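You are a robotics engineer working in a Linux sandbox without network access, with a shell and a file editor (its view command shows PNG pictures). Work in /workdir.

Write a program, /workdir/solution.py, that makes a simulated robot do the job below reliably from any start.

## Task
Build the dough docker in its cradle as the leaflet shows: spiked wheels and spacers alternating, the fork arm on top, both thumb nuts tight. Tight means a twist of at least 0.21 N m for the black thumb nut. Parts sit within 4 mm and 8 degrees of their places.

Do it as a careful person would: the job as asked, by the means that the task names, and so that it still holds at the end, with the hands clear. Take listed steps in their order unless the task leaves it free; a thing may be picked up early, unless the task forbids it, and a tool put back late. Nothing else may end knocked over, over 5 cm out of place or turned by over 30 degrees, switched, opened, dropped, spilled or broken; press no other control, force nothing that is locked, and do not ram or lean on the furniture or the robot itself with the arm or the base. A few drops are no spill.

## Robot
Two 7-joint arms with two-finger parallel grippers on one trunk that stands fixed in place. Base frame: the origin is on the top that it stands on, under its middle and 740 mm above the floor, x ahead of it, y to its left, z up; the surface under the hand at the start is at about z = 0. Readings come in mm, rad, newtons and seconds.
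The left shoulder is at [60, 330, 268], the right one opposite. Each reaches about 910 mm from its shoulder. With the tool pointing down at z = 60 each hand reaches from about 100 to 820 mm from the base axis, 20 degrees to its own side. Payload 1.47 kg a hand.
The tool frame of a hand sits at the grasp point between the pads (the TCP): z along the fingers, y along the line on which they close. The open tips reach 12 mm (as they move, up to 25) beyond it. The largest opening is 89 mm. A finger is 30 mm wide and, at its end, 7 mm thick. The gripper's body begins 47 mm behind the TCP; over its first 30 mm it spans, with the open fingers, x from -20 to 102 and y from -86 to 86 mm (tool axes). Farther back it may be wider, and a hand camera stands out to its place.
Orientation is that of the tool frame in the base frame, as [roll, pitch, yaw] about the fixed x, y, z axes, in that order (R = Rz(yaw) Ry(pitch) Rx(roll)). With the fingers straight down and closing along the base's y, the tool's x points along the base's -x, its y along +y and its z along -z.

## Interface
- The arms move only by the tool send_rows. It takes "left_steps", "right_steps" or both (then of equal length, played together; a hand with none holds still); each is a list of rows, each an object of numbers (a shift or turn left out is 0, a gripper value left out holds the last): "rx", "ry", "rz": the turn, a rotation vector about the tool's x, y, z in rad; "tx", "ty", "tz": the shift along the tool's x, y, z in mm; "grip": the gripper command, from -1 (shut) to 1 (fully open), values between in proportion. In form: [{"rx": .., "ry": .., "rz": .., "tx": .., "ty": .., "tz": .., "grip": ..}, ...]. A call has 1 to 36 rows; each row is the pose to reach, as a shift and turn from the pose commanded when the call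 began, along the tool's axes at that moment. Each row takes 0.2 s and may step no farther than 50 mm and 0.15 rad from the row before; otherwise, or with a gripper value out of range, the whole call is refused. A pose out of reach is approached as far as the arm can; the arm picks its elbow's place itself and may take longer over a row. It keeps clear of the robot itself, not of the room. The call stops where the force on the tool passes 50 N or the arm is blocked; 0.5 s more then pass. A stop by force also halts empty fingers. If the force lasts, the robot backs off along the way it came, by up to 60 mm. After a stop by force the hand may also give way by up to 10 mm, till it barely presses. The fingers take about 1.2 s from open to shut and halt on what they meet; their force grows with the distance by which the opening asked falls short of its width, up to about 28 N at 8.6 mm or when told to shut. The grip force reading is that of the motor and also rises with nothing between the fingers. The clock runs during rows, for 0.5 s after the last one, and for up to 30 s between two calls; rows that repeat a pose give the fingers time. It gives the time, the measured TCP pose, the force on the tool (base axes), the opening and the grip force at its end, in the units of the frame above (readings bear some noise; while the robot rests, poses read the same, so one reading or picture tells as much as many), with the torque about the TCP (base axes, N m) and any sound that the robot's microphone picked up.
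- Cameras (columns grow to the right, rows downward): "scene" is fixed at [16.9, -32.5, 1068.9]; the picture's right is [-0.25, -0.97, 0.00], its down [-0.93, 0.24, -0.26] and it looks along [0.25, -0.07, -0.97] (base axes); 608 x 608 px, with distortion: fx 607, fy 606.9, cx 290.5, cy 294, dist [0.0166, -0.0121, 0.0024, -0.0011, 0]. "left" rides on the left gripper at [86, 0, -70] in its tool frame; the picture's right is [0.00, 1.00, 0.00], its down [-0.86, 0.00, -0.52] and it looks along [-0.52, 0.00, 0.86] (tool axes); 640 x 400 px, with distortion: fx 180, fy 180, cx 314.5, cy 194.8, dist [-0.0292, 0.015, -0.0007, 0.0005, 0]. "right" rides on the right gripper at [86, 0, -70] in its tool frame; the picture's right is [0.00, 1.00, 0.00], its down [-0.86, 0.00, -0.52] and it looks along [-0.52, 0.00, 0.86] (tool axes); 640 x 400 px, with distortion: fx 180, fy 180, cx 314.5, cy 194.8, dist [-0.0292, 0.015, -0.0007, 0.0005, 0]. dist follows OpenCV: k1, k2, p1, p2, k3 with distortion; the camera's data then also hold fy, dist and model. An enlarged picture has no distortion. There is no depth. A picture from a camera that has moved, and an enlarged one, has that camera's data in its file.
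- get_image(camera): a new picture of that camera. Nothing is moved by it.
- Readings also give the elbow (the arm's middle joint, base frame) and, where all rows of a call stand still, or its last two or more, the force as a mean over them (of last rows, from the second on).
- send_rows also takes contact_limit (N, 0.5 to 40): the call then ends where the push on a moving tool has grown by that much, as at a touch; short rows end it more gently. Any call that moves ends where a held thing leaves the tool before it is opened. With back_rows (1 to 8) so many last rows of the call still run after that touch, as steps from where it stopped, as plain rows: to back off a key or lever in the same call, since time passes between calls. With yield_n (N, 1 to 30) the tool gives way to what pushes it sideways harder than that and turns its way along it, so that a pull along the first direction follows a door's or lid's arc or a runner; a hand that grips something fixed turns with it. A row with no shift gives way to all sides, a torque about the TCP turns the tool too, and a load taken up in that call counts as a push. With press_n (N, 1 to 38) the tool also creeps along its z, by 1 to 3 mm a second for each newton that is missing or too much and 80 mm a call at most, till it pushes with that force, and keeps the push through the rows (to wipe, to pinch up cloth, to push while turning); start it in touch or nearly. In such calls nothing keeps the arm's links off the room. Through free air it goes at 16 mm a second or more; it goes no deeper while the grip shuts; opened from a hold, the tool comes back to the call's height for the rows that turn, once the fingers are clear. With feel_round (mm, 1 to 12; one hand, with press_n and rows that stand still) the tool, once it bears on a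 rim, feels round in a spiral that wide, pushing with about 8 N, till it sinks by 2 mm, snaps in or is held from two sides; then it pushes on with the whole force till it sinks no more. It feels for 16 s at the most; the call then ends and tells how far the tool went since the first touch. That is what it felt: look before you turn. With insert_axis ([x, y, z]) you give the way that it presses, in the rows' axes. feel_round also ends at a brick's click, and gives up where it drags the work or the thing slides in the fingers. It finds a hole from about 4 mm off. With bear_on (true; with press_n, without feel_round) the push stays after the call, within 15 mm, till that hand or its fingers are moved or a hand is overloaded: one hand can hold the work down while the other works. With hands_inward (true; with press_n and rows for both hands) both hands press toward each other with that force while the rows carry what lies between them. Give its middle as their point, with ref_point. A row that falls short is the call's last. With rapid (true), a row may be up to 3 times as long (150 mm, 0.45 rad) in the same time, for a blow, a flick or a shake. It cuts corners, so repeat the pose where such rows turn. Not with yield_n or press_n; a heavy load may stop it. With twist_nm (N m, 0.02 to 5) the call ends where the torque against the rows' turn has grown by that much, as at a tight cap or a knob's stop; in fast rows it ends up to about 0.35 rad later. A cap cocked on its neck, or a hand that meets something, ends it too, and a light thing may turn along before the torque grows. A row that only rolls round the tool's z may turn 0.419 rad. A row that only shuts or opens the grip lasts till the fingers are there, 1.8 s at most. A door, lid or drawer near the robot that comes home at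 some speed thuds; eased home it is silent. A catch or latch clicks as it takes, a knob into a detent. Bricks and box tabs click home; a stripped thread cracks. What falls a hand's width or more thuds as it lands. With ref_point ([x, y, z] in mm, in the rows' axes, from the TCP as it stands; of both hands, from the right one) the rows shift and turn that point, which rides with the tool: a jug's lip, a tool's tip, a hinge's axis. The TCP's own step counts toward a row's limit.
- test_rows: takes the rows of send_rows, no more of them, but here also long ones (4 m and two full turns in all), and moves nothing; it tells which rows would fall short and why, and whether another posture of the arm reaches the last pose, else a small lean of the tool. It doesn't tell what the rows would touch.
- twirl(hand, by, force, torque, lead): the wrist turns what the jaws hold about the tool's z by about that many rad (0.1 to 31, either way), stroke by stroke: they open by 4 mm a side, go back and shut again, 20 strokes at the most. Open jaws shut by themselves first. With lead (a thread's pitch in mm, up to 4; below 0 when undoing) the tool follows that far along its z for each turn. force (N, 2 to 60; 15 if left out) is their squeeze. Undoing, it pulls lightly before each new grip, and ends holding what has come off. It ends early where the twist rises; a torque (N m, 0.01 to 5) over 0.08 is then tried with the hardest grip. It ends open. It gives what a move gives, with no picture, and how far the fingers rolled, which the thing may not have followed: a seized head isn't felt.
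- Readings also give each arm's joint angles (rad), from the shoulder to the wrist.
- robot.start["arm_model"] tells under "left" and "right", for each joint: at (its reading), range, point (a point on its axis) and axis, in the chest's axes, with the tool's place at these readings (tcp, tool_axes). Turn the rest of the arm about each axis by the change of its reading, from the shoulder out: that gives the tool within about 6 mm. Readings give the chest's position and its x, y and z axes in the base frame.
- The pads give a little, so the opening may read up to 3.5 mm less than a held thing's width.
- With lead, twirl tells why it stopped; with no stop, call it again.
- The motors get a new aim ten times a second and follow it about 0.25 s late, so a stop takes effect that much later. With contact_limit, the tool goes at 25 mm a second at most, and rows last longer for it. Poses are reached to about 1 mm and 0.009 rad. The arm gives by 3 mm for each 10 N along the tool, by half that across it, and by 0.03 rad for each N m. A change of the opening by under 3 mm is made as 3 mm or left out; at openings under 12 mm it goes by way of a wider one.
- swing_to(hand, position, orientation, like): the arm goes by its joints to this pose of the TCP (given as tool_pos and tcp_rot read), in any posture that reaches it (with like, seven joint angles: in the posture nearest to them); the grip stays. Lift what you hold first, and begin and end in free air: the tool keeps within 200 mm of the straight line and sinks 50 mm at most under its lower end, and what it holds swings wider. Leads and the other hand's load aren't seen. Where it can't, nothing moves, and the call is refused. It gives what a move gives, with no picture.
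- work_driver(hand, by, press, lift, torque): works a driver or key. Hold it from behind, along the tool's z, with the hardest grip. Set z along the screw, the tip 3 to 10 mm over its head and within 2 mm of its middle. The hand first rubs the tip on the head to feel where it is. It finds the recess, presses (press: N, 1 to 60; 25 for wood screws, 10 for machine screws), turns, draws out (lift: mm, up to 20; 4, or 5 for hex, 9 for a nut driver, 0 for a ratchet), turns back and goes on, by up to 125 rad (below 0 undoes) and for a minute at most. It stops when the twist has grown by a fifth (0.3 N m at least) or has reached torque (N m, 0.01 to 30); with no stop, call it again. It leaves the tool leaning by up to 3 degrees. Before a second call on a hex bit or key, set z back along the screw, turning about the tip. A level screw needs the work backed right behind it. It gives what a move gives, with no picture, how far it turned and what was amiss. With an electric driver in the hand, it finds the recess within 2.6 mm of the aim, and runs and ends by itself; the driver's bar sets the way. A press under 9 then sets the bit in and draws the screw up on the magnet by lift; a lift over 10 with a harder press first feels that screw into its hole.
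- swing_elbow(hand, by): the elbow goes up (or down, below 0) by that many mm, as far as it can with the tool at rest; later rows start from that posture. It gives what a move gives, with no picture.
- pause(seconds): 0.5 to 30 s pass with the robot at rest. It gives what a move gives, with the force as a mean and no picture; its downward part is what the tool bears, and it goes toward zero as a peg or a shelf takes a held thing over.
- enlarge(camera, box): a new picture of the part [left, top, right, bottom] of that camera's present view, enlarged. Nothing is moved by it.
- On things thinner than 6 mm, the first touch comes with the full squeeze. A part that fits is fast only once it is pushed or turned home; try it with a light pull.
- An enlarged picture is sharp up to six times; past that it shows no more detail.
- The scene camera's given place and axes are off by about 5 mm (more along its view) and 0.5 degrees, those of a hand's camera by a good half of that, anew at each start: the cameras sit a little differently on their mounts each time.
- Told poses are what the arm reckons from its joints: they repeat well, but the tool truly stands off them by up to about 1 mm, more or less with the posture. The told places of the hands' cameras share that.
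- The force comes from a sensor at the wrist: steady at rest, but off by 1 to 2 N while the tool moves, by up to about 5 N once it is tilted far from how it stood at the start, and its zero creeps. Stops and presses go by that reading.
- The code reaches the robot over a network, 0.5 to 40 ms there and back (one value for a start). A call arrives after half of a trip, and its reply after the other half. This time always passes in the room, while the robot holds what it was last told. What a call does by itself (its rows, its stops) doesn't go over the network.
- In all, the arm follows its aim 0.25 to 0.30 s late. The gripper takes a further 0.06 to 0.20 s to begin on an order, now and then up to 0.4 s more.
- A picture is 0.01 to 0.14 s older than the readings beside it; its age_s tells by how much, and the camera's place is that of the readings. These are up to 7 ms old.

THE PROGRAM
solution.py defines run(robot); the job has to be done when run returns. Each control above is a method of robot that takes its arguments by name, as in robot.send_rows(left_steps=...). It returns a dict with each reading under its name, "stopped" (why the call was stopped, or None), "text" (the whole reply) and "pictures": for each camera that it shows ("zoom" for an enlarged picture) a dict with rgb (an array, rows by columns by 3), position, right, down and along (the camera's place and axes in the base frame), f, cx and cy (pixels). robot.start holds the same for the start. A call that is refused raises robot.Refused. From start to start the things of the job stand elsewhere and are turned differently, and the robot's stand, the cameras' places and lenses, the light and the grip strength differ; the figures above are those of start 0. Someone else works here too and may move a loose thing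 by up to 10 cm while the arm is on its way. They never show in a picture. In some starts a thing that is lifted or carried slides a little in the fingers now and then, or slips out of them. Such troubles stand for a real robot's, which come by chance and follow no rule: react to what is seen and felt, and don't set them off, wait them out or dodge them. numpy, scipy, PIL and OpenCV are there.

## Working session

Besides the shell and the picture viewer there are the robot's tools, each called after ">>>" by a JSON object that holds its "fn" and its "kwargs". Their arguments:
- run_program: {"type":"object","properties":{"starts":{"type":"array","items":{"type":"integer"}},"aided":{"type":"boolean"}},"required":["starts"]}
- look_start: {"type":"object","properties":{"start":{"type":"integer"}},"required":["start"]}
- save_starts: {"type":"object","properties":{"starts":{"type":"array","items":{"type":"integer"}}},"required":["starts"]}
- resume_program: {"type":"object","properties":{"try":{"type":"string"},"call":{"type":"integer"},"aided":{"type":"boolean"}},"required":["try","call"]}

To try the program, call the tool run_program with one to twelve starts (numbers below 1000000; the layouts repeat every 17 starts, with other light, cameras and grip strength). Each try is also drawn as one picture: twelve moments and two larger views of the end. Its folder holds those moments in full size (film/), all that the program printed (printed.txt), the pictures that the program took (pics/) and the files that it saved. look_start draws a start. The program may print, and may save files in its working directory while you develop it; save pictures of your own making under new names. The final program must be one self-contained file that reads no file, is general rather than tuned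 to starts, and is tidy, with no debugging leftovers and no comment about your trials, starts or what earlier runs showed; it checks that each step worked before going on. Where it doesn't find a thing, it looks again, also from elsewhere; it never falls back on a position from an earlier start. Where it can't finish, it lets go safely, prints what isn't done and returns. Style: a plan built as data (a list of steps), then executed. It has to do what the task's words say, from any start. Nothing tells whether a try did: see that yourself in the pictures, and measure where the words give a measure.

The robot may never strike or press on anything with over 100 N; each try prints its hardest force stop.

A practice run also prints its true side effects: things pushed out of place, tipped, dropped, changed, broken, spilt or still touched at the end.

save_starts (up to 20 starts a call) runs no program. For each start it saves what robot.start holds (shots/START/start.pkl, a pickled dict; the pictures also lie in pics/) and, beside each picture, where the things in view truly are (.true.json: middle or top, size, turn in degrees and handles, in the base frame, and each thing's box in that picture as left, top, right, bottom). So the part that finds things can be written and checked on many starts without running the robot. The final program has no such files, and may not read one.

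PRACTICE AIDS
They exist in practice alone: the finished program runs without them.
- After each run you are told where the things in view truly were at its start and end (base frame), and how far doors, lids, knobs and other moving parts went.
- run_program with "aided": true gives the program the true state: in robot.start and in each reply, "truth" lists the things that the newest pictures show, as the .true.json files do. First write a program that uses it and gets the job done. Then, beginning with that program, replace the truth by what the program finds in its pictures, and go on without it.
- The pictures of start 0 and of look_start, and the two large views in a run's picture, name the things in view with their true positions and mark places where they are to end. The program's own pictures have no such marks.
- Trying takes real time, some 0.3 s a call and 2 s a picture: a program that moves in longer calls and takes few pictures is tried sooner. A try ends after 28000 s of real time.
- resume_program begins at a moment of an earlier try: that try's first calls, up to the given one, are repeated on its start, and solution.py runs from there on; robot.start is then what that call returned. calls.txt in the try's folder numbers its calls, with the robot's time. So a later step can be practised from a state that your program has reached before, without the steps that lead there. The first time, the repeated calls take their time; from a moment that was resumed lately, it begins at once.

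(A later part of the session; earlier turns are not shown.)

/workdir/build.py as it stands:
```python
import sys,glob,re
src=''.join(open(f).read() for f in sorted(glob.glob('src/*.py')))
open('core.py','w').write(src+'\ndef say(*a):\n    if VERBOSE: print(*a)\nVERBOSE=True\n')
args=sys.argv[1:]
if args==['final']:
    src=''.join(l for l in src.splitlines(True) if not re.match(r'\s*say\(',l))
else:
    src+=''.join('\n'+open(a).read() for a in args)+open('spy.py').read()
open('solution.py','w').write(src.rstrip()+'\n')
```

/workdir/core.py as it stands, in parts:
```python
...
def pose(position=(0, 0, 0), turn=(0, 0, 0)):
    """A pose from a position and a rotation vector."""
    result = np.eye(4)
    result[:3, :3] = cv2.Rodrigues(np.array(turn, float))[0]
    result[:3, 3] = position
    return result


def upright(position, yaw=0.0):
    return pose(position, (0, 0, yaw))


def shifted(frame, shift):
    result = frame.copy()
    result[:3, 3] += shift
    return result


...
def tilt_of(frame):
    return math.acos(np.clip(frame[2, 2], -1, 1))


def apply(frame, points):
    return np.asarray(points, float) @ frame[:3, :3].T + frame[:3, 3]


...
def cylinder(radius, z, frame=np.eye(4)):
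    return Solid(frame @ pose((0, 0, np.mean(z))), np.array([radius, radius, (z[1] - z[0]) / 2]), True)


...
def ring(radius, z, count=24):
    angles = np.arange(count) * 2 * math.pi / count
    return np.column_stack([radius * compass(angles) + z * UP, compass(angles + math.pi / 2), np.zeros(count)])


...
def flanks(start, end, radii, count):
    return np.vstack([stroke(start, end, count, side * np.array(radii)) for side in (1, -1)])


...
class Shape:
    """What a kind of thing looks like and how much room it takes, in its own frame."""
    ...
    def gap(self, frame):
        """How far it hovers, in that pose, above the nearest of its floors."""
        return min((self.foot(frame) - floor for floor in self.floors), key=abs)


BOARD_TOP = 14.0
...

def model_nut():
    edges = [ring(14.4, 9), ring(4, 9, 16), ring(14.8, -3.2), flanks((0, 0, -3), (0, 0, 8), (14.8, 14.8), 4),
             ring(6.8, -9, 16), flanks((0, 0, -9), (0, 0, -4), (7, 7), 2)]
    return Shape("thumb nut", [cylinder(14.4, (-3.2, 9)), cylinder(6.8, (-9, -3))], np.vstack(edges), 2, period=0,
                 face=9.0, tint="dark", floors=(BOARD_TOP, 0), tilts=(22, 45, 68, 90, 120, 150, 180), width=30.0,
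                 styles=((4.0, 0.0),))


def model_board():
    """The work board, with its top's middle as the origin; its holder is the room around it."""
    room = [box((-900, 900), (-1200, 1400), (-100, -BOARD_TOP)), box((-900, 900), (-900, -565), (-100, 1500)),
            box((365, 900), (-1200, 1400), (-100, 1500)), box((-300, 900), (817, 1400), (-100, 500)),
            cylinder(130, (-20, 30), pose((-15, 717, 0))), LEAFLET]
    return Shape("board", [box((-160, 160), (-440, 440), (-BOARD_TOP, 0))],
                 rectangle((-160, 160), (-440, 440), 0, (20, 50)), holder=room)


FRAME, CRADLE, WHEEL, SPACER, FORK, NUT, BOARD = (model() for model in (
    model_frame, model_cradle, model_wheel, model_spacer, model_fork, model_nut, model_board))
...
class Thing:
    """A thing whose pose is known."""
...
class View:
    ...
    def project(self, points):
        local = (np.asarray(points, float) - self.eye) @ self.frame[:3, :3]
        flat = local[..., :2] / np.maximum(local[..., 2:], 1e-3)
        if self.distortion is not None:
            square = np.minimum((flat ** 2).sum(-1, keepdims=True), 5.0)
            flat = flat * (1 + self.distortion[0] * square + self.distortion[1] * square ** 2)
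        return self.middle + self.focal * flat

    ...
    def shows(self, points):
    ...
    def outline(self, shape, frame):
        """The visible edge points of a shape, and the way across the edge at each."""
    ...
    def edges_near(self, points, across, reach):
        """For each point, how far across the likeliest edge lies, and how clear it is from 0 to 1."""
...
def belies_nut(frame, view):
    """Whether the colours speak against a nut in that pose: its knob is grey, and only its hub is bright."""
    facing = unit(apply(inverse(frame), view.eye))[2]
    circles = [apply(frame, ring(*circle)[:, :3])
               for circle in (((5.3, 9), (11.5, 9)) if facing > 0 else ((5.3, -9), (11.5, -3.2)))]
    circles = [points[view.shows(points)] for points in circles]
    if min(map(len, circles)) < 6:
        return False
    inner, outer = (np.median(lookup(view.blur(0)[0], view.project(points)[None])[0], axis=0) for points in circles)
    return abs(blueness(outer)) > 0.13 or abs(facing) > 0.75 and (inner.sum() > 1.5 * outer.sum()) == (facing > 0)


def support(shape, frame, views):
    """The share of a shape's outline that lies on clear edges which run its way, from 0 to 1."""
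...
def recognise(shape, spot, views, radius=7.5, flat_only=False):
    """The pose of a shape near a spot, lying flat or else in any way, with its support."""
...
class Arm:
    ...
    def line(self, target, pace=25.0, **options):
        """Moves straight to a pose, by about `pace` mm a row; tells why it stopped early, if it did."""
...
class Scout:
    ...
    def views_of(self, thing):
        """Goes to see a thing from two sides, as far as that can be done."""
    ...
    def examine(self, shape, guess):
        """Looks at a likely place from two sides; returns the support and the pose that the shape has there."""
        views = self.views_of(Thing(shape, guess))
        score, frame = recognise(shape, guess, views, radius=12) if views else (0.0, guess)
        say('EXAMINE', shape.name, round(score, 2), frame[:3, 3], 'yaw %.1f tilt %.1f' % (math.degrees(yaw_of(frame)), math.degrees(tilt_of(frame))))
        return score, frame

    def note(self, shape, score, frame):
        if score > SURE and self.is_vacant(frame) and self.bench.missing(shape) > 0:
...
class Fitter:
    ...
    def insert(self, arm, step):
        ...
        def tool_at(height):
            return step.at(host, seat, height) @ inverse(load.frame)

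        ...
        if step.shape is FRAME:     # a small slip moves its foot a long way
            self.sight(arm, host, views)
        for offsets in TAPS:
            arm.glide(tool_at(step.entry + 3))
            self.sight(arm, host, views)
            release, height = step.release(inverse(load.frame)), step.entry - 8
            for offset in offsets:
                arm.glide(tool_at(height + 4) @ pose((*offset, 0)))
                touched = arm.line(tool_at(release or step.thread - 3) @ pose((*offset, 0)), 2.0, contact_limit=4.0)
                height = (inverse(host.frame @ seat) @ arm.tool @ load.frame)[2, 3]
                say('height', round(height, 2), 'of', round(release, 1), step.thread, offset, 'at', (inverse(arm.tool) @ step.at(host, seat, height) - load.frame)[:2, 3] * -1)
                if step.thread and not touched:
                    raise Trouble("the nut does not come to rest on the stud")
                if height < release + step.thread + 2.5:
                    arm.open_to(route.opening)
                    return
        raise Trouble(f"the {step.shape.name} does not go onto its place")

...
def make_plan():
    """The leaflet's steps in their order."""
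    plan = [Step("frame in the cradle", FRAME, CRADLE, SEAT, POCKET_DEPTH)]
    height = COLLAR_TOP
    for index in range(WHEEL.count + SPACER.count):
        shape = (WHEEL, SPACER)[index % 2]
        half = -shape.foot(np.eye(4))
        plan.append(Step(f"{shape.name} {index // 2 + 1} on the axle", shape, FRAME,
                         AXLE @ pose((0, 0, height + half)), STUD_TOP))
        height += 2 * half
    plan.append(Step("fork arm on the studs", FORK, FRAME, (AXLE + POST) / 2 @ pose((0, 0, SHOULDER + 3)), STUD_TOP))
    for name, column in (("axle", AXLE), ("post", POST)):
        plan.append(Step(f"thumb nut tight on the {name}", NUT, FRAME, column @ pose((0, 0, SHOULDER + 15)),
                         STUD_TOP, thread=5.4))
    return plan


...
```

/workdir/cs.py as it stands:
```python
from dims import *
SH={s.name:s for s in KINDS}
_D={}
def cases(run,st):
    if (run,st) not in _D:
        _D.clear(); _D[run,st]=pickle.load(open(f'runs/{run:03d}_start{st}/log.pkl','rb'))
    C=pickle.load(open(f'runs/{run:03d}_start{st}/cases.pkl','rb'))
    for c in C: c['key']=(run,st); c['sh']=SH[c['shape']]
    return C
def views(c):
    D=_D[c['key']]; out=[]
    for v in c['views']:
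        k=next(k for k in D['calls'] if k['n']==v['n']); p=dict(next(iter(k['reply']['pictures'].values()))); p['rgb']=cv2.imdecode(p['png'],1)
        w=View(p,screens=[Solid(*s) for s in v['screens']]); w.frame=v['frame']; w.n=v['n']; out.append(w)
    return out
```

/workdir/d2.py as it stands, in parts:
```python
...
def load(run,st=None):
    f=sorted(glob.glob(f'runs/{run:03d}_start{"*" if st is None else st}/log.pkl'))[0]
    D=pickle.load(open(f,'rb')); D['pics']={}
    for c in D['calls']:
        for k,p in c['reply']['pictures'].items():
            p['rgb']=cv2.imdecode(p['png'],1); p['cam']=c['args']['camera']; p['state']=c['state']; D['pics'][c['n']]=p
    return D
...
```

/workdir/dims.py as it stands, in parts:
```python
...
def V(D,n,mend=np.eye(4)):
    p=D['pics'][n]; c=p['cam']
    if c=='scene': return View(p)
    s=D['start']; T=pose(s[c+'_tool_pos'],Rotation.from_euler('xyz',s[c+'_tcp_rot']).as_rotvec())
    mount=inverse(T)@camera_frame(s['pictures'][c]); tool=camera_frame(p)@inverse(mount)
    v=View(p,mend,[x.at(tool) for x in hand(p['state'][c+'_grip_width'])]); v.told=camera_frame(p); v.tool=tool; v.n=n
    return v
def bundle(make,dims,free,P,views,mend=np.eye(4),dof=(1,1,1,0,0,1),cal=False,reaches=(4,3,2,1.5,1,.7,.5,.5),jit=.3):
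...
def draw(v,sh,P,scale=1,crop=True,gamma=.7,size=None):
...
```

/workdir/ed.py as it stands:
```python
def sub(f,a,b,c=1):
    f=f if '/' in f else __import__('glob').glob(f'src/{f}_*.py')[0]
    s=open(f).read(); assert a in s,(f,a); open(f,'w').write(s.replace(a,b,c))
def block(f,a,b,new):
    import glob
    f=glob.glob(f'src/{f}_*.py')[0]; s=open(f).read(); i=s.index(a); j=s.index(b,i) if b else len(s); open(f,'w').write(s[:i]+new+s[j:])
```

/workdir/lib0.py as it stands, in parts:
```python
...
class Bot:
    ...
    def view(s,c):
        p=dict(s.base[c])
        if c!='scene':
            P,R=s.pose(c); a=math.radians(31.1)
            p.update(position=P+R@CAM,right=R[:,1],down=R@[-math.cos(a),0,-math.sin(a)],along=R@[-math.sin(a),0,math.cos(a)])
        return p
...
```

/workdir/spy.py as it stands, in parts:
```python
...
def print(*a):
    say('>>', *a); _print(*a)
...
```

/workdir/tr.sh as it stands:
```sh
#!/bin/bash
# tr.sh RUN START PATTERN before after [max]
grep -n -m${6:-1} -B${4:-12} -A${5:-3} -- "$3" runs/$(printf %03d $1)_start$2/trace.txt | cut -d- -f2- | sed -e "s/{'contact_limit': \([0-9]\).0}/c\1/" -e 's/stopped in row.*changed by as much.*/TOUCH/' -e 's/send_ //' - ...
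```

```bash
cd /workdir && grep -E "^(EXAMINE thumb|PICK [a-z]* thumb|LAY|DRAG|>>|held|height|follow thumb|CHECK thumb)" runs/032_start67/trace.txt | awk '/neither hand/{p=1} p' | awk '!/^EXAMINE/ || $4>0.5' | cut -c1-150; grep -B4 -E "EXAMINE thumb nut 0.(53|47|54|75|38) \[(258.72|256.36|257.14|550|259.18)" runs/032_start67/trace.txt | grep -E "enlarge|EXAM" | cut -c1-80; grep -E "^CALIB" runs/032_start67/trace.txt; cat dims.py | head -30
```

```text
>> Trouble with the thumb nut tight on the post: neither hand can get hold of the thumb nut.
EXAMINE thumb nut 0.54 [257.04  91.86  28.42] yaw -30.1 tilt 90.3
EXAMINE thumb nut 0.53 [ 615.88 -857.39   43.16] yaw -0.1 tilt 122.8
EXAMINE thumb nut 0.56 [ 500.89 -281.58   13.92] yaw 179.2 tilt 66.5
>> Trouble with the thumb nut tight on the post: the thumb nut is not to be seen.
EXAMINE thumb nut 0.59 [258.85  91.    27.82] yaw -29.7 tilt 90.1
EXAMINE thumb nut 0.56 [258.81  89.83  28.77] yaw -28.7 tilt 86.2
PICK left thumb nut [258.85  91.    27.82] heading -120 tilt 45 [-6.    0.   16.66] 30.0
follow thumb nut 0.46 [257.43  92.36  30.35] by [-1.42  1.35  2.53] [ 0.09 -0.08  0.  ]
follow thumb nut 0.52 [257.2   92.67  35.96] by [-0.22  0.31  5.61] [-0.22  0.24 -0.  ]
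LAY [255.59  89.4   35.83] tilt 5
EXAMINE thumb nut 0.76 [253.67  92.1   22.3 ] yaw -59.9 tilt 1.3
PICK left thumb nut [253.67  92.1   23.  ] heading 135 tilt 0 [ 0.   -0.   20.66] 30.0
follow thumb nut 0.74 [253.84  91.35  22.94] by [ 0.18 -0.75 -0.06] [-0.19 -0.14  0.  ]
follow thumb nut 0.72 [253.79  91.5   22.05] by [-0.06  0.15 -0.89] [-0.17 -0.23  0.  ]
>> Trouble with the thumb nut tight on the post: the fingers shut to 0 mm, which is not the thumb nut.
EXAMINE thumb nut 0.69 [326.55 145.91  22.34] yaw 0.0 tilt 1.3
PICK left thumb nut [326.55 145.91  23.  ] heading 150 tilt 0 [ 0.   -0.   20.66] 30.0
follow thumb nut 0.7 [327.23 145.68  22.9 ] by [ 0.69 -0.23 -0.1 ] [-0.03 -0.3   0.  ]
follow thumb nut 0.69 [327.09 145.85  21.62] by [-0.14  0.17 -1.28] [-0.07 -0.37 -0.  ]
held 0.83 [-0.62 -0.62 20.3 ] by [-0.12 -0.57 -0.38] [-1.58  0.1  -0.  ]
height 5.24 of 0.0 5.4 (-0.4, 0) at [0.02 0.1 ]
CHECK thumb nut tight on the post 0.73 [ 0.72 -0.14 -0.12] [-0.19 -0.41 -0.  ]
>> The dough docker is built.
#522 enlarge right 
#524 enlarge right 
EXAMINE thumb nut 0.53 [258.72  90.31  28.89] yaw 147.0 tilt 89.8
#528 enlarge right 
#530 enlarge right 
EXAMINE thumb nut 0.47 [256.36  86.58  29.53] yaw -29.0 tilt 88.1
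#624 enlarge left 
#626 enlarge left 
EXAMINE thumb nut 0.54 [257.14  92.17  28.77] yaw -29.8 tilt 90.5
#731 enlarge left 
#733 enlarge left 
EXAMINE thumb nut 0.75 [550.   218.92   9.19] yaw 0.5 tilt 105.2
#790 enlarge right 
#792 enlarge right 
EXAMINE thumb nut 0.38 [259.18  90.02  29.82] yaw -29.1 tilt 88.4
CALIBRATE right [0.89, 0.84] [ 350.58 -258.03   23.  ] tilt 0.04 [ 0.6  -0.14 -4.08] [ 0.1  -0.29  0.26]
CALIBRATE left [0.88, 0.81] [ 349.7  -256.38   23.  ] tilt 0.06 [-1.   -1.02 -0.93] [-0.1  -0.16  0.07]
from d2 import *
from scipy.optimize import least_squares
from types import SimpleNamespace as NS
def hand(w):
    t=tip_reach(w); S=[box((-25,25),(-52,52),(-100,-44))]
    for s in (1,-1): S+=[box((-15,15),(s*w/2,s*(w/2+7)),(t-38,t)),box((-10,10),(s*w/2,s*(w/2+13)),(t-45,t-15)),box((-15,15),(s*w/2,s*(w/2+17)),(t-75,t-38)),box((-10,10),(s*w/2,s*(w/2+42)),(t-95,t-50))]
    return S
def V(D,n,mend=np.eye(4)):
    p=D['pics'][n]; c=p['cam']
    if c=='scene': return View(p)
    s=D['start']; T=pose(s[c+'_tool_pos'],Rotation.from_euler('xyz',s[c+'_tcp_rot']).as_rotvec())
    mount=inverse(T)@camera_frame(s['pictures'][c]); tool=camera_frame(p)@inverse(mount)
    v=View(p,mend,[x.at(tool) for x in hand(p['state'][c+'_grip_width'])]); v.told=camera_frame(p); v.tool=tool; v.n=n
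    return v
def bundle(make,dims,free,P,views,mend=np.eye(4),dof=(1,1,1,0,0,1),cal=False,reaches=(4,3,2,1.5,1,.7,.5,.5),jit=.3):
    dims=dict(dims); P=P.copy(); mend=mend.copy(); dof=np.array(dof,float); nv=len(views); J=np.zeros((nv,3))
    for reach in reaches:
        sh=make(NS(**dims)); obs=[]
        for v,j in zip(views,J):
            v.frame=shifted(v.told@mend,j); X,A,seen=v.outline(sh,P); idx=np.flatnonzero(seen)
            if len(idx)==0: obs.append(None); continue
            off,cl=v.edges_near(X[idx],A[idx],reach); Tg=X[idx]+A[idx]*off[:,None]
            obs.append((idx,apply(inverse(v.frame),Tg),A[idx]@v.frame[:3,:3],cl/(0.05+.4*v.grain(X[idx].mean(0)))))
        fr=free if reach<=2 else []
        def un(x):
            d=dict(dims); 
            for k,dx in zip(fr,x[12+3*nv:]): d[k]+=dx
            return d,P@pose(x[:3]*dof[:3],x[3:6]*dof[3:]/100),mend@pose(x[6:9]*cal,x[9:12]*cal/100),x[12:12+3*nv].reshape(-1,3)
        def res(x,split=False):
            d,Q,m,jj=un(x); E=placed(Q,make(NS(**d)).edges); out=[]
```

```bash
cd /workdir && cat > t31.py <<'EOF'
from dims import *
D=load(32,67)
M={'right':pose((0.6,-0.14,-4.08),np.radians((0.1,-0.29,0.26))),'left':pose((-1,-1.02,-0.93),np.radians((-0.1,-0.16,0.07)))}
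rows=[[],[]]
for ns,g in (((522,524),(258.7,90.3,28.9)),((624,626),(257,92,28.8)),((790,792),(259,90,29)),((731,733),(550,219,9))):
    vs=[V(D,n,M[D['pics'][n]['cam']]) for n in ns]
    s,f=recognise(NUT,pose(g),vs,radius=12); print(ns,round(s,2),f[:3,3],f[:3,2],[(round(support(NUT,f,[v]),2),belies_nut(f,v)) for v in vs])
    for r,v in zip(rows,vs):
        p,a,seen=v.outline(NUT,f); im=cv2.cvtColor(v.rgb,cv2.COLOR_RGB2BGR); k=420/im.shape[0]; im=cv2.resize(np.clip(im*1.5,0,255).astype(np.uint8),None,fx=k,fy=k)
        off,clear=v.edges_near(p[seen],a[seen],0.6)
        for q,cl in zip(v.project(p[seen])*k,clear): cv2.circle(im,tuple(np.round(q).astype(int)),1,(0,255,0) if cl>.5 else (0,0,255),-1)
        r.append(cv2.copyMakeBorder(im[:,:480],0,0,0,480-im[:,:480].shape[1],0))
cv2.imwrite('v/a.png',np.vstack([np.hstack(r) for r in rows]))
EOF
python3 t31.py
```

```text
(522, 524) 0.54 [258.78  90.22  30.24] [-0.5  -0.86  0.02] [(0.47, np.False_), (0.6, np.False_)]
(624, 626) 0.53 [257.12  92.16  29.69] [-0.49 -0.87 -0.01] [(0.49, np.False_), (0.58, np.False_)]
(790, 792) 0.47 [256.8   85.82  30.41] [0.51 0.86 0.03] [(0.56, np.False_), (0.37, np.False_)]
(731, 733) 0.34 [561.44 213.48  31.24] [ 0.3   0.94 -0.17] [(0.16, np.False_), (0.52, np.False_)]
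```

View /workdir/v/a.png

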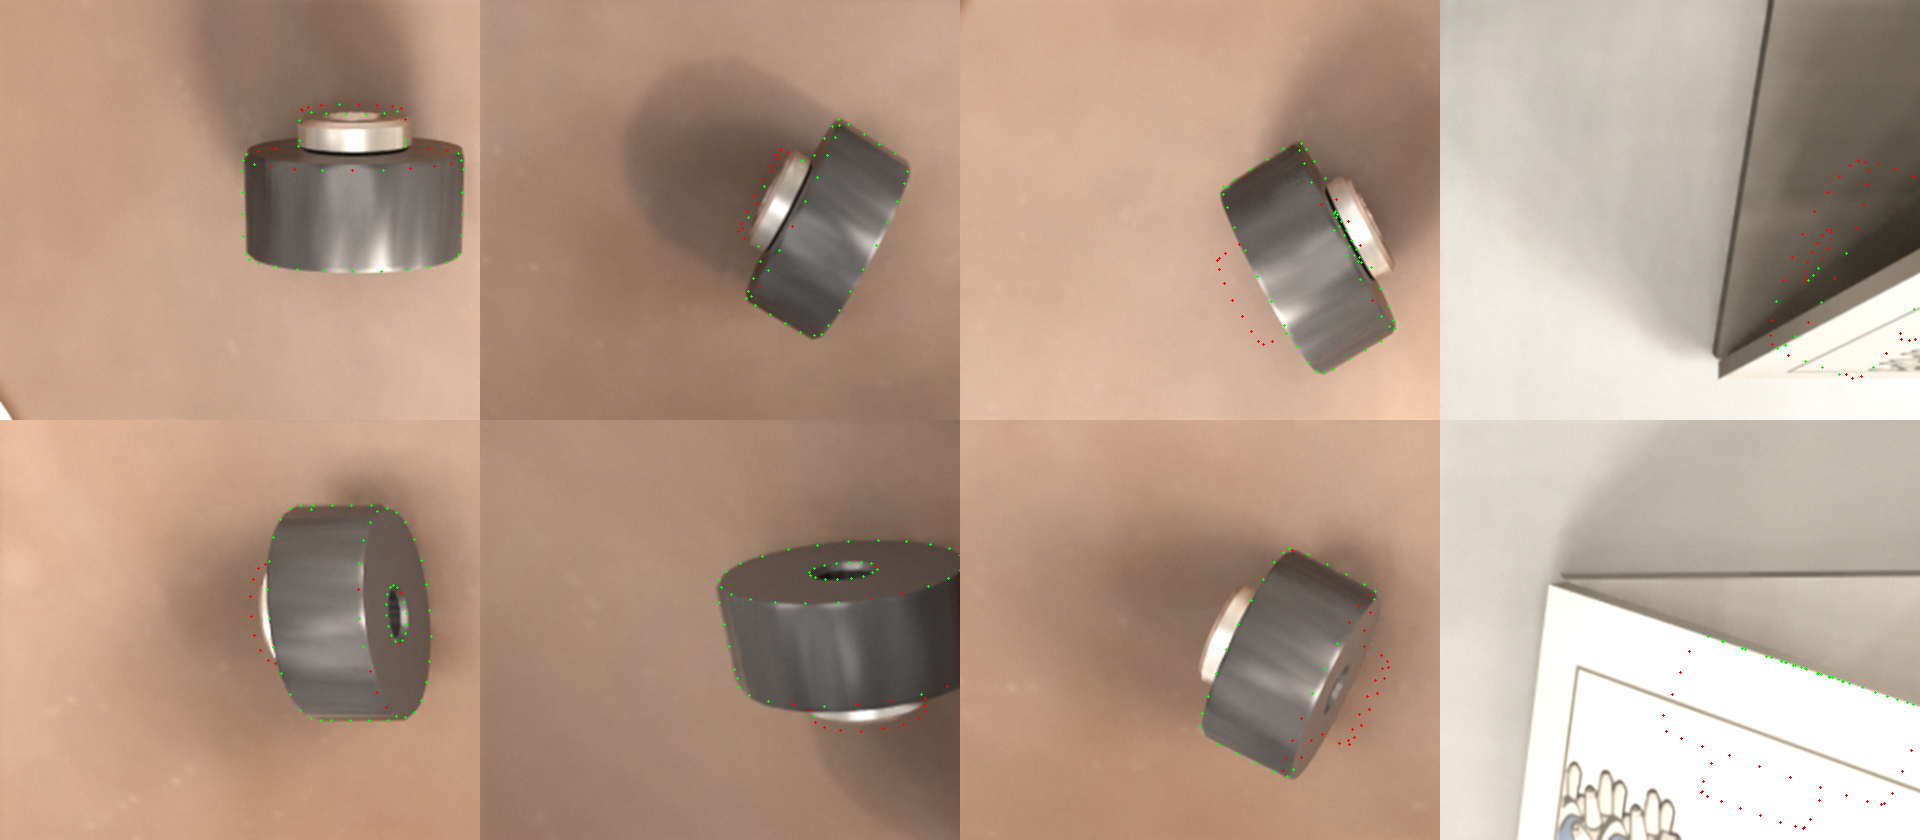

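```bash
cd /workdir && sed -n 30,60p dims.py; cat > t32.py <<'EOF'
from dims import *
D=load(32,67)
M={'right':pose((0.6,-0.14,-4.08),np.radians((0.1,-0.29,0.26))),'left':pose((-1,-1.02,-0.93),np.radians((-0.1,-0.16,0.07)))}
def make(d):
    e=[ring(d.rt,9),ring(d.rh,9,16),ring(d.rb,d.zb),flanks((0,0,d.zb+1),(0,0,8),(d.rf,d.rf),4),ring(d.r2,d.z2,16),flanks((0,0,d.z2+.5),(0,0,d.zb-.5),(d.r3,d.r3),2)]
    return Shape('n',[cylinder(min(d.rt,d.rb)-.1,(d.zb,9)),cylinder(d.r2-.1,(d.z2,d.zb))],np.vstack(e))
for ns in ((522,524,528,530,790,792),(624,626)):
    m=M[D['pics'][ns[0]]['cam']]; vs=[V(D,n,m) for n in ns]
    P=pose((258.6,90.3,29.2))@upright(0,math.atan2(-.86,-.5))@pose(turn=(0,math.pi/2,0))
    if ns[0]==624: P=shifted(P,(-1.5,1.8,0))
    r=bundle(make,dict(rt=14.4,rh=4,rb=14.8,zb=-4.5,rf=14.8,r2=6.8,z2=-8.3,r3=7.3),['rt','rh','rb','zb','rf','r2','z2','r3'],P,vs,m,dof=(1,1,1,1,1,0),reaches=(2,1.5,1,.7,.5,.5))
    print(r[0] if isinstance(r,tuple) else r)
EOF
python3 t32.py
```

```text
            d,Q,m,jj=un(x); E=placed(Q,make(NS(**d)).edges); out=[]
            for v,o,j in zip(views,obs,jj):
                if o is None: continue
                idx,Tg,A,w=o; f=shifted(v.told@m,j); e=E[idx]; ac=unit(np.cross(e[:,3:6],e[:,:3]-f[:3,3])); X=apply(inverse(f),e[:,:3]+ac*e[:,6:])
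                r=((X-Tg)*A).sum(1); c=max(reach/4,.15)
                out.append(r if split else np.sign(r)*np.sqrt(np.log1p((r/c)**2))*c*w/3)
            if split: return out
            return np.concatenate(out+[x[:12]*.05,x[12+3*nv:]*.05,jj.ravel()/jit])
        x=np.zeros(12+3*nv+len(fr)); x[12:12+3*nv]=J.ravel()
        x=least_squares(res,x,max_nfev=8).x; R=res(x,True); dims,P,mend,J=un(x)
    for v,j in zip(views,J): v.frame=shifted(v.told@mend,j)
    print('dims',{k:round(float(dims[k]),2) for k in free}); print('pose',P[:3,3],'yaw %.2f tilt %.2f'%(np.degrees(yaw_of(P)),np.degrees(tilt_of(P))),'mend',mend[:3,3],np.degrees(turn_of(mend)),'mad',np.array([np.median(np.abs(r)) for r in R]),'jit',np.abs(J).max(0))
    return dims,P,mend
def draw(v,sh,P,scale=1,crop=True,gamma=.7,size=None):
    X,A,seen=v.outline(sh,P); uv=v.project(X[seen]); im=(255*(v.rgb/255.)**gamma).astype(np.uint8); o=np.zeros(2)
    if crop and len(uv):
        lo=np.maximum(uv.min(0)-20,0).astype(int); hi=(uv.max(0)+20).astype(int); im=im[lo[1]:hi[1],lo[0]:hi[0]]; o=lo
    if size: scale=min(size[0]/im.shape[1],size[1]/im.shape[0])
    im=cv2.resize(im,None,fx=scale,fy=scale,interpolation=cv2.INTER_CUBIC)
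    for p in (uv-o+.5)*scale-.5: cv2.circle(im,tuple((p*16).astype(int).tolist()),18,(255,0,0),-1,cv2.LINE_AA,4)
    return label(im,getattr(v,'n',''))
dims {'rt': 14.31, 'rh': 3.98, 'rb': 14.21, 'zb': -4.06, 'rf': 14.71, 'r2': 6.85, 'z2': -7.56, 'r3': 6.82}
pose [258.95  90.34  29.96] yaw 59.97 tilt 90.12 mend [ 0.6  -0.14 -4.08] [ 0.1  -0.29  0.26] mad [0.09 0.05 0.07 0.04 0.07 0.04] jit [0.35 0.26 0.04]
{'rt': np.float64(14.312140590015908), 'rh': np.float64(3.983229552505363), 'rb': np.float64(14.208602058832405), 'zb': np.float64(-4.058702897607996), 'rf': np.float64(14.711991519599094), 'r2': np.float64(6.850388725829469), 'z2': np.float64(-7.555184303534843), 'r3': np.float64(6.818033395305629)}
dims {'rt': 14.25, 'rh': 3.98, 'rb': 14.32, 'zb': -4.0, 'rf': 14.84, 'r2': 6.44, 'z2': -7.86, 'r3': 7.49}
pose [257.03  91.98  29.9 ] yaw -123.42 tilt 89.97 mend [-1.   -1.02 -0.93] [-0.1  -0.16  0.07] mad [0.05 0.04] jit [0.02 0.14 0.  ]
{'rt': np.float64(14.253630327497977), 'rh': np.float64(3.980698363261903), 'rb': np.float64(14.318611045069078), 'zb': np.float64(-4.003128747734536), 'rf': np.float64(14.84112193047106), 'r2': np.float64(6.441408577230616), 'z2': np.float64(-7.859949841185404), 'r3': np.float64(7.492460771596031)}
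```

```bash
cd /workdir && cat > e_tmp.py <<'EOF'
from ed import *
block('c','def model_nut','def model_board','''def model_nut():
    edges = [ring(14.3, 8.5), ring(4, 8.5, 16), ring(14.3, -4.5), flanks((0, 0, -4), (0, 0, 8), (14.8, 14.8), 4),
             ring(6.7, -8.3, 16), flanks((0, 0, -8), (0, 0, -5), (7.2, 7.2), 2)]
    return Shape("thumb nut", [cylinder(14.3, (-4.5, 8.5)), cylinder(6.7, (-8.3, -4.5))], np.vstack(edges), 2,
                 rim=[cylinder(14.9, (-4, 8))], period=0, face=8.5, tint="dark", floors=(BOARD_TOP, 0),
                 tilts=(22, 45, 68, 90, 120, 150, 180), width=30.0, styles=((4.0, 0.0),))


''')
sub('e','(((5.3, 9), (11.5, 9)) if facing > 0 else ((5.3, -9), (11.5, -3.2)))','(((5.3, 8.5), (11.5, 8.5)) if facing > 0 else ((5.3, -8.3), (11.5, -4.5)))')
sub('j','''SHOULDER + 15)),
                         STUD_TOP, thread=5.4))''','''SHOULDER + 14.4)),
                         STUD_TOP, thread=6.0))''')
EOF
python3 e_tmp.py; python3 build.py; python3 t31.py; for s in 52 64; do OMP_NUM_THREADS=1 timeout 550 python3 replay.py 32 $s & done; wait
```

```text
(522, 524) 0.61 [258.5   89.88  29.53] [-0.5  -0.86  0.  ] [(0.42, np.True_), (0.8, np.False_)]
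(624, 626) 0.63 [256.67  91.6   30.17] [-0.5  -0.87  0.  ] [(0.47, np.True_), (0.8, np.False_)]
(790, 792) 0.53 [258.47  89.89  29.08] [-0.5  -0.86  0.01] [(0.62, np.False_), (0.45, np.True_)]
(731, 733) 0.34 [550.79 213.7   29.29] [-0.77 -0.46  0.44] [(0.5, np.False_), (0.18, np.False_)]
64 640 640 108
52 659 659 125
```

```bash
cd /workdir && for s in 64 63; do echo == $s; grep -E "^(EXAMINE|PICK|LAY|DRAG|>>|held|height|CHECK thumb)|thud|left the tool" runs/032_start$s/trace.txt | sed -e 's/ F \[.*w / w /' -e 's/the commanded.*//' | grep -B4 -A7 '^>>' | cut -c1-150; done
```

```text
== 64
held 0.83 [ 0.52  0.02 22.61] by [ 0.4  -0.15 -0.46] [-0.78  0.03  0.01]
height 0.16 of 0.0 0.0 (-0.4, 0) at [-0.32  0.53]
PICK right thumb nut [243.27 153.86  23.  ] heading -105 tilt 0 [ 0.    0.   20.66] 30.0
#517 1085s send_ r  [243.0, 153.5, 166.1] w the measured one
>> Trouble with the thumb nut tight on the axle: the thumb nut slipped out of the fingers.
EXAMINE thumb nut 0.81 [244.28 155.04  22.1 ] yaw 0.0 tilt 0.7
PICK right thumb nut [244.28 155.04  23.  ] heading -120 tilt 0 [ 0.    0.   20.66] 30.0
#543 1121s swing r  [413.3, -103.0, 268.3] w the measured one
>> Trouble with the thumb nut tight on the axle: the thumb nut slipped out of the fingers.
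EXAMINE thumb nut 0.83 [406.04 -51.64  21.98] yaw -0.0 tilt 1.2
PICK right thumb nut [406.04 -51.64  23.  ] heading -135 tilt 0 [ 0.   -0.   20.66] 30.0
held 0.91 [ 0.62 -0.22 20.66] by [ 0.52 -0.07 -0.28] [-0.21  0.18 -0.  ]
height 4.57 of 0.0 5.4 (-0.4, 0) at [-0.44 -0.36]
CHECK thumb nut tight on the axle 0.83 [-0.82  0.56 -0.35] [-0.06 -0.31  0.  ]
PICK left thumb nut [193.38 233.03  23.  ] heading 150 tilt 30 [ 9.    0.   19.16] 30.0
LAY [224.98 108.92  24.01] tilt 0
--
PICK left thumb nut [224.11 108.59  23.  ] heading 120 tilt 0 [ 0.   -0.   20.66] 30.0
held 0.82 [ 0.57 -0.84 21.11] by [ 0.43 -0.84  0.08] [ 0.79  0.34 -0.01]
height 4.46 of 0.0 5.4 (-0.4, 0) at [-0.2  -0.26]
CHECK thumb nut tight on the post 0.78 [-0.27  1.13 -0.21] [ 0.23 -0.29  0.  ]
>> The dough docker is built.
== 63
held 0.77 [ 1.19 -0.09 16.11] by [ 0.82 -0.04 -0.6 ] [0.42 0.   0.11]
height 44.43 of 44.5 0.0 (-0.4, 0) at [-0.32  0.6 ]
PICK right spacer [ 308.88 -540.71   18.5 ] heading 165 tilt 0 [ 0.   -0.   21.88] 25.0
#260 585s swing r  [327.4, -524.9, 265.4] w the measured one
>> Trouble with the spacer 3 on the axle: the spacer slipped out of the fingers.
EXAMINE spacer 0.89 [ 318.95 -531.31   19.58] yaw 0.0 tilt 0.4
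PICK right spacer [ 318.95 -531.31   18.5 ] heading -180 tilt 0 [ 0.   -0.   21.88] 25.0
held 0.92 [ 0.36  0.47 21.49] by [ 0.31  0.3  -0.4 ] [0.27 0.05 0.  ]
height 29.84 of 29.6 0.0 (-0.4, 0) at [-0.08 -0.07]
PICK right spiked wheel [314.37 108.19  31.  ] heading -105 tilt 0 [ 0.    0.   16.81] 54.7
held 0.75 [ 0.36  0.38 16.58] by [ 0.4   0.08 -0.52] [ 0.36 -0.27  0.1 ]
height 25.21 of 25.0 0.0 (-0.4, 0) at [-0.42  0.14]
--
EXAMINE thumb nut 0.79 [223.46 110.66  23.16] yaw -15.2 tilt 1.3
PICK left thumb nut [223.46 110.66  23.  ] heading 120 tilt 0 [-0.   -0.   20.66] 30.0
held 0.81 [ 0.76  1.04 20.63] by [ 0.93  0.89 -0.24] [ 0.6   0.27 -0.  ]
height 4.63 of 0.0 5.4 (-0.4, 0) at [0.02 0.08]
>> Trouble with the thumb nut tight on the axle: the nut does not come to rest on the stud.
>> Trouble with the thumb nut tight on the axle: the left hand met something on its way.
LAY [364.45 -69.48  24.09] tilt 1
EXAMINE thumb nut 0.8 [362.9  -68.38  23.02] yaw 14.8 tilt 0.9
PICK left thumb nut [362.9  -68.38  23.  ] heading 150 tilt 0 [-0.   -0.   20.66] 30.0
held 0.78 [ 1.6   0.95 20.08] by [ 1.77  1.33 -0.37] [-0.14  0.96  0.01]
height 4.98 of 0.0 5.4 (-0.4, 0) at [0.09 0.14]
CHECK thumb nut tight on the axle 0.81 [ 1.1   0.57 -0.17] [ 0.16 -0.33  0.  ]
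PICK left thumb nut [161.22 224.1   23.  ] heading 135 tilt 30 [ 9.   -0.   19.16] 30.0
--
PICK left thumb nut [224.   108.98  23.  ] heading 120 tilt 0 [-0.   -0.   20.66] 30.0
held 0.81 [ 0.83  0.91 21.28] by [0.57 0.65 0.21] [ 0.85  0.22 -0.01]
height 5.2 of 0.0 5.4 (-0.4, 0) at [0.12 0.34]
CHECK thumb nut tight on the post 0.83 [ 1.17  0.03 -0.4 ] [ 0.02 -0.14 -0.  ]
>> The dough docker is built.
```

```bash
cd /workdir && W=175 ./tr.sh 32 63 "does not come to rest" 9 14 | sed 's/head pan.*//'; grep -h -B1 "^height .* 5.4" runs/032_*/trace.txt | grep -v '^--' | sed -e 's/.*F \(\[[^]]*\]\).*w [0-9.]* [0-9.]* /\1 /' -e 's/stopped in row \([0-9]*\).*/T\1/' -e 's/head pan[^]]*]//' -e 's/ of .*//' | paste - - | tr '\n' ';'
```

```text
follow frame 0.7 [ 304.87 -183.85   23.65] by [ 0.41 -0.48 -0.07] [-0.04  0.18  0.23]
#583 1329s l  [388.0, -188.0, 253.4] F [-0.5, 0.2, -0.5] w 28.8 27.8
#584 1330s l c7 [388.4, -188.0, 223.2] F [-1.1, 0.3, -0.5] w 28.8 27.5
#585 enlarge left 
follow frame 0.72 [ 304.59 -183.83   23.28] by [-0.27  0.01 -0.37] [-0.02 -0.12  0.02]
held 0.81 [ 0.76  1.04 20.63] by [ 0.93  0.89 -0.24] [ 0.6   0.27 -0.  ]
#586 1332s l c7 [390.4, -188.4, 216.0] F [-0.3, 0.0, -0.7] w 28.8 27.6
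#587 1334s l c4 [390.0, -188.3, 201.5] F [-1.5, 0.1, 2.7] w 28.8 27.7
height 4.63 of 0.0 5.4 (-0.4, 0) at [0.02 0.08]
>> Trouble with the thumb nut tight on the axle: the nut does not come to rest on the stud.
#588 1336s l c7 [389.4, -187.4, 201.7] F [-0.3, -0.1, -3.7] w 28.8 28.0 TOUCH
>> Trouble with the thumb nut tight on the axle: the left hand met something on its way.
#589 1337s l c7 [390.7, -188.0, 228.3] F [-0.4, 0.0, -0.8] w 28.8 27.6
#590 1338s l  [390.5, -187.9, 254.0] F [-0.3, 0.1, -1.2] w 28.8 28.2
LAY [364.45 -69.48  24.09] tilt 1
#591 1341s swing l  [364.3, -68.4, 253.1] F [-0.3, 0.1, -0.8] w 28.8 27.8
#592 1349s l c7 [364.7, -68.2, 69.7] F [-0.5, 0.2, -0.8] w 28.8 27.8
#593 1352s l c5 [364.2, -68.2, 44.8] F [-0.1, 0.5, -0.9] w 28.8 28.0
#594 1353s l  [364.3, -68.3, 44.7] F [-0.2, 0.5, -0.7] w 41.9 0.1
#595 1355s l c7 [364.2, -68.2, 69.9] F [-0.4, 0.0, -0.8] w 41.9 0.1
#596 1358s l  [364.4, -68.2, 252.0] F [-0.6, 0.3, -0.7] w 41.9 0.0
#597 1359s swing l  [324.5, -46.9, 255.2] F [-0.5, 0.2, -0.9] w 41.9 0.1
#598 enlarge left 
#599 1362s swing l  [305.4, 23.8, 254.6] F [-0.9, 0.7, -1.1] w 41.9 0.0
[-0.1, 0.4, 0.0] T9	height 4.58;[-0.2, 0.2, 0.5] T9	height 5.55;[-0.8, 0.0, 0.6]  T9	height 5.34;[-3.0, -0.6, 0.0]  T7	height 9.92;[-0.5, -0.7, 0.3]  T6	height 6.01;[-0.4, 0.0, 1.1] T9	height 5.29;[0.2, 0.3, 0.9] T9	height 4.95;[0.0, -0.6, 0.6] T9	height 5.14;[-0.2, -0.4, 0.4] T9	height 5.23;[1.4, -0.6, -0.6] T9	height 5.3;[0.3, -0.2, -0.4] T9	height 5.18;[0.4, 0.2, 0.8] T9	height 5.04;[-0.1, 0.4, 1.0] T9	height 5.07;[0.4, 0.4, -0.4] T9	height 5.8;[0.0, 0.7, -0.3] T9	height 5.06;#587 1334s send_ l {'contact_limit': 4.0} [390.0, -188.3, 201.5] F [-1.5, 0.1, 2.7] M [0.0, 0.04, 0.02] w 28.8 27.7	height 4.63;[-0.5, -0.1, -0.1] T9	height 4.98;[-1.4, 0.8, 0.1] T9	height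 5.2;[-0.2, -0.2, 0.4] T9	height 4.57;[-0.3, -0.4, 1.0] T9	height 4.46;[0.0, -0.3, 0.5] T9	height 5.27;[1.2, -0.5, 1.0] T9	height 5.24;
```

```bash
cd /workdir && cat > e_tmp.py <<'EOF'
from ed import *
sub('e','''    circles = [apply(frame, ring(*circle)[:, :3])
               for circle in (((5.3, 8.5), (11.5, 8.5)) if facing > 0 else ((5.3, -8.3), (11.5, -4.5)))]
''','''    circles = [apply(frame, ring(*circle)[:, :3]) for circle in ((5.3, math.copysign(8.4, facing)), (11.5, 2))]
''')
sub('i','''                touched = arm.line(tool_at(release or step.thread - 3) @ pose((*offset, 0)), 2.0, contact_limit=4.0)
''','''                arm.line(tool_at(release or step.thread - 4) @ pose((*offset, 0)), 2.0, contact_limit=4.0)
''')
sub('i','if step.thread and not touched:','if step.thread and height < step.thread - 3:')
sub('h','''        views = self.views_of(Thing(shape, guess))
        score, frame = recognise(shape, guess, views, radius=12) if views else (0.0, guess)
''','''        views = self.views_of(Thing(shape, guess))
        if not views:
            return 0.0, guess
        score, frame = recognise(shape, guess, views, radius=12)
        score *= min(np.mean([view.shows(apply(frame, shape.hull)) for view in views]) / 0.65, 1)
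''')
EOF
python3 e_tmp.py; python3 build.py; python3 t31.py; cat > t33.py <<'EOF'
from cs import *
import sys
for run,st in [(32,52),(32,64),(26,43),(26,35),(26,50),(22,24),(22,33),(22,17)]:
    o=[];lo=[]
    for c in cases(run,st):
        if c['who']!='examine': continue
        vs=views(c); sh=c['sh']
        vis=np.mean([v.shows(apply(c['frame'],sh.hull)) for v in vs])
        if vis<.8: lo.append('%s %.2f v%.2f'%(c['shape'][:6],c['score'],vis))
        if sh is NUT and (not o or c['n']!=last):
            last=c['n']; s,f=recognise(NUT,pose(c['frame'][:3,3]+(2,-2,0)),vs,radius=12); o.append('%.2f>%.2f t%.0f g%.1f'%(c['score'],s,math.degrees(tilt_of(f)),NUT.gap(f)))
    print(st,' | '.join(o),lo,flush=True)
EOF
OMP_NUM_THREADS=1 python3 t33.py
```

```text
(522, 524) 0.75 [258.5   89.88  29.53] [-0.5  -0.86  0.  ] [(0.71, np.False_), (0.8, np.False_)]
(624, 626) 0.79 [256.67  91.6   30.17] [-0.5  -0.87  0.  ] [(0.78, np.False_), (0.8, np.False_)]
(790, 792) 0.68 [258.47  89.89  29.08] [-0.5  -0.86  0.01] [(0.62, np.False_), (0.74, np.False_)]
(731, 733) 0.34 [550.79 213.7   29.29] [-0.77 -0.46  0.44] [(0.5, np.False_), (0.18, np.False_)]
52 0.71>0.73 t1 g2.0 | 0.27>0.26 t16 g1.5 | 0.12>0.30 t84 g6.9 | 0.13>0.25 t63 g-0.2 | 0.16>0.58 t95 g1.5 | 0.16>0.21 t67 g0.1 | 0.23>0.34 t91 g-6.3 | 0.43>0.78 t55 g1.9 | 0.34>0.81 t54 g1.2 | 0.82>0.80 t0 g-1.5 ['thumb  0.51 v0.30', 'thumb  0.16 v0.56', 'thumb  0.60 v0.45']
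64 0.80>0.80 t0 g0.5 | 0.81>0.84 t0 g1.0 | 0.81>0.85 t1 g0.1 | 0.83>0.83 t1 g0.1 | 0.82>0.85 t1 g1.0 []
43 0.79>0.81 t1 g0.5 | 0.83>0.83 t1 g0.4 | 0.80>0.83 t0 g1.0 | 0.81>0.82 t0 g1.4 []
35 0.78>0.79 t1 g2.9 | 0.43>0.70 t55 g3.8 | 0.28>0.51 t65 g0.1 | 0.15>0.52 t102 g-4.6 | 0.19>0.70 t94 g2.2 | 0.15>0.20 t90 g-0.8 | 0.13>0.36 t113 g-0.7 | 0.24>0.65 t94 g0.4 | 0.41>0.35 t176 g-7.4 | 0.33>0.39 t172 g5.9 | 0.14>0.20 t79 g-1.9 | 0.22>0.38 t92 g2.2 | 0.22>0.46 t69 g-2.5 | 0.21>0.31 t39 g-0.0 | 0.18>0.33 t94 g0.1 | 0.46>0.74 t53 g0.5 | 0.75>0.77 t1 g1.3 ['thumb  0.19 v0.62', 'thumb  0.43 v0.69', 'thumb  0.24 v0.44', 'thumb  0.63 v0.47', 'thumb  0.41 v0.50', 'thumb  0.45 v0.44', 'thumb  0.33 v0.50', 'thumb  0.34 v0.32']
50 0.80>0.86 t180 g1.2 | 0.78>0.79 t1 g1.4 | 0.19>0.33 t87 g-3.7 | 0.20>0.45 t69 g-2.4 | 0.18>0.32 t65 g3.2 | 0.18>0.27 t84 g-2.6 | 0.08>0.20 t70 g-3.2 | 0.11>0.20 t93 g6.3 | 0.23>0.29 t146 g1.1 | 0.17>0.37 t68 g-1.1 | 0.21>0.29 t34 g1.0 | 0.22>0.36 t70 g4.9 | 0.20>0.27 t149 g4.1 | 0.18>0.27 t35 g0.8 | 0.20>0.28 t15 g5.6 | 0.24>0.38 t90 g-3.7 | 0.14>0.28 t79 g4.5 | 0.15>0.29 t79 g-4.9 | 0.16>0.42 t85 g-2.8 | 0.22>0.34 t87 g0.6 | 0.21>0.40 t103 g-1.4 | 0.13>0.23 t92 g0.7 | 0.22>0.30 t93 g3.5 | 0.15>0.23 t81 g3.1 | 0.18>0.30 t15 g3.1 | 0.26>0.26 t94 g-1.3 | 0.19>0.23 t72 g2.5 | 0.26>0.21 t94 g6.1 | 0.23>0.21 t88 g-8.4 | 0.22>0.48 t97 g-8.3 | 0.19>0.25 t144 g0.4 | 0.19>0.22 t0 g3.6 | 0.20>0.40 t88 g-0.3 | 0.29>0.30 t1 g3.8 | 0.27>0.47 t88 g0.2 | 0.19>0.40 t89 g-3.7 | 0.24>0.40 t67 g-1.0 | 0.25>0.31 t48 g-3.1 | 0.23>0.28 t21 g-3.8 | 0.21>0.28 t29 g1.6 | 0.61>0.66 t0 g1.1 | 0.24>0.33 t33 g-1.6 | 0.19>0.37 t97 g2.0 | 0.15>0.24 t69 g-0.4 | 0.19>0.25 t145 g0.5 | 0.13>0.38 t72 g2.1 | 0.20>0.31 t40 g1.3 | 0.22>0.29 t44 g3.4 | 0.24>0.28 t29 g-4.2 | 0.21>0.22 t0 g1.0 | 0.25>0.40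 t72 g4.5 | 0.22>0.38 t69 g-1.4 | 0.22>0.19 t1 g-0.5 | 0.21>0.28 t142 g-1.1 | 0.21>0.26 t79 g-2.3 | 0.33>0.48 t37 g-6.0 | 0.19>0.29 t38 g0.3 | 0.21>0.29 t42 g-0.5 | 0.31>0.48 t86 g-1.7 | 0.21>0.29 t81 g4.7 | 0.21>0.31 t35 g-0.4 | 0.24>0.25 t1 g1.6 | 0.22>0.30 t35 g5.4 | 0.23>0.27 t39 g1.7 | 0.27>0.38 t95 g6.0 | 0.21>0.34 t38 g2.9 | 0.11>0.41 t28 g3.5 | 0.17>0.26 t67 g-3.3 | 0.10>0.18 t104 g-10.0 | 0.22>0.27 t16 g4.1 | 0.20>0.27 t140 g-1.6 | 0.22>0.34 t67 g-0.5 | 0.14>0.27 t90 g0.4 | 0.20>0.23 t0 g2.8 | 0.15>0.14 t85 g-3.8 | 0.23>0.42 t72 g-6.4 | 0.22>0.28 t38 g-1.7 | 0.03>0.40 t97 g8.3 | 0.13>0.27 t69 g1.7 | 0.15>0.28 t79 g4.9 | 0.12>0.28 t79 g-6.1 | 0.23>0.28 t69 g-2.9 | 0.20>0.45 t87 g-5.6 | 0.15>0.40 t92 g-0.9 | 0.13>0.35 t96 g-18.7 | 0.26>0.27 t92 g1.5 | 0.25>0.45 t87 g5.9 | 0.22>0.29 t20 g-1.9 | 0.16>0.17 t92 g1.1 | 0.22>0.44 t90 g-4.3 | 0.22>0.41 t87 g-0.7 | 0.16>0.40 t120 g-2.1 | 0.22>0.31 t144 g-0.1 | 0.23>0.25 t1 g0.1 | 0.25>0.28 t143 g-0.5 | 0.13>0.28 t66 g-2.0 | 0.25>0.32 t53 g-1.2 | 0.21>0.27 t20 g-1.4 | 0.21>0.38 t70 g-2.9 | 0.21>0.28 t80 g-1.6 | 0.42>0.36 t1 g-2.4 | 0.19>0.26 t147 g2.8 | 0.19>0.27 t94 g2.7 | 0.00>0.12 t0 g-1.4 | 0.23>0.25 t0 g-1.6 ['thumb  0.22 v0.32', 'thumb  0.49 v0.43', 'thumb  0.61 v0.11', 'thumb  0.66 v0.15', 'thumb  0.22 v0.65', 'thumb  0.51 v0.70', 'thumb  0.33 v0.33', 'thumb  0.45 v0.20', 'thumb  0.03 v0.21', 'thumb  0.37 v0.26', 'thumb  0.34 v0.77', 'thumb  0.16 v0.30', 'thumb  0.31 v0.52', 'thumb  0.42 v0.12', 'thumb  0.59 v0.29', 'thumb  0.00 v0.00', 'thumb  0.00 v0.00']
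24 0.81>0.82 t0 g-0.0 | 0.41>0.83 t35 g1.1 | 0.79>0.83 t0 g0.0 []
33 0.78>0.85 t180 g-0.4 | 0.77>0.80 t0 g0.5 []
17 0.76>0.75 t1 g1.0 | 0.74>0.78 t0 g1.9 []
```

```bash
cd /workdir && cat > t34.py <<'EOF'
from cs import *
ims=[]
for run,st in [(32,52),(26,35)]:
    last=None
    for c in cases(run,st):
        if c['who']!='examine' or c['sh'] is not NUT or c['n']==last: continue
        last=c['n']; vs=views(c); s,f=recognise(NUT,pose(c['frame'][:3,3]+(2,-2,0)),vs,radius=12)
        vis=np.mean([v.shows(apply(f,NUT.hull)) for v in vs])
        if s>.48 and tilt_of(f)>.3:
            print(st,c['n'],round(s,2),round(vis,2),f[:3,3],[round(support(NUT,f,[v]),2) for v in vs])
            col=[]
            for v in vs:
                im=draw(v,NUT,f,size=(260,260)); col.append(cv2.copyMakeBorder(im,0,261-im.shape[0],0,261-im.shape[1],0))
            ims.append(np.vstack(col))
cv2.imwrite('v/a.png',cv2.cvtColor(np.hstack(ims),cv2.COLOR_RGB2BGR))
EOF
OMP_NUM_THREADS=1 python3 t34.py
```

```text
52 128 0.58 0.52 [ 486.14 -446.88   17.07] [0.4, 0.76]
52 141 0.78 1.0 [185.5  218.87  16.43] [0.81, 0.76]
52 599 0.81 1.0 [185.37 218.75  15.59] [0.85, 0.77]
35 115 0.7 1.0 [185.15 219.61  18.32] [0.84, 0.56]
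35 119 0.51 0.71 [290.61  43.35  15.29] [0.42, 0.61]
35 124 0.52 0.96 [ 469.82 -547.48   25.69] [0.67, 0.37]
35 128 0.7 0.35 [289.75  39.9   17.61] [0.59, 0.82]
35 140 0.65 0.49 [ 485.55 -395.78   15.79] [0.48, 0.82]
35 622 0.74 1.0 [184.94 219.58  14.84] [0.82, 0.66]
```

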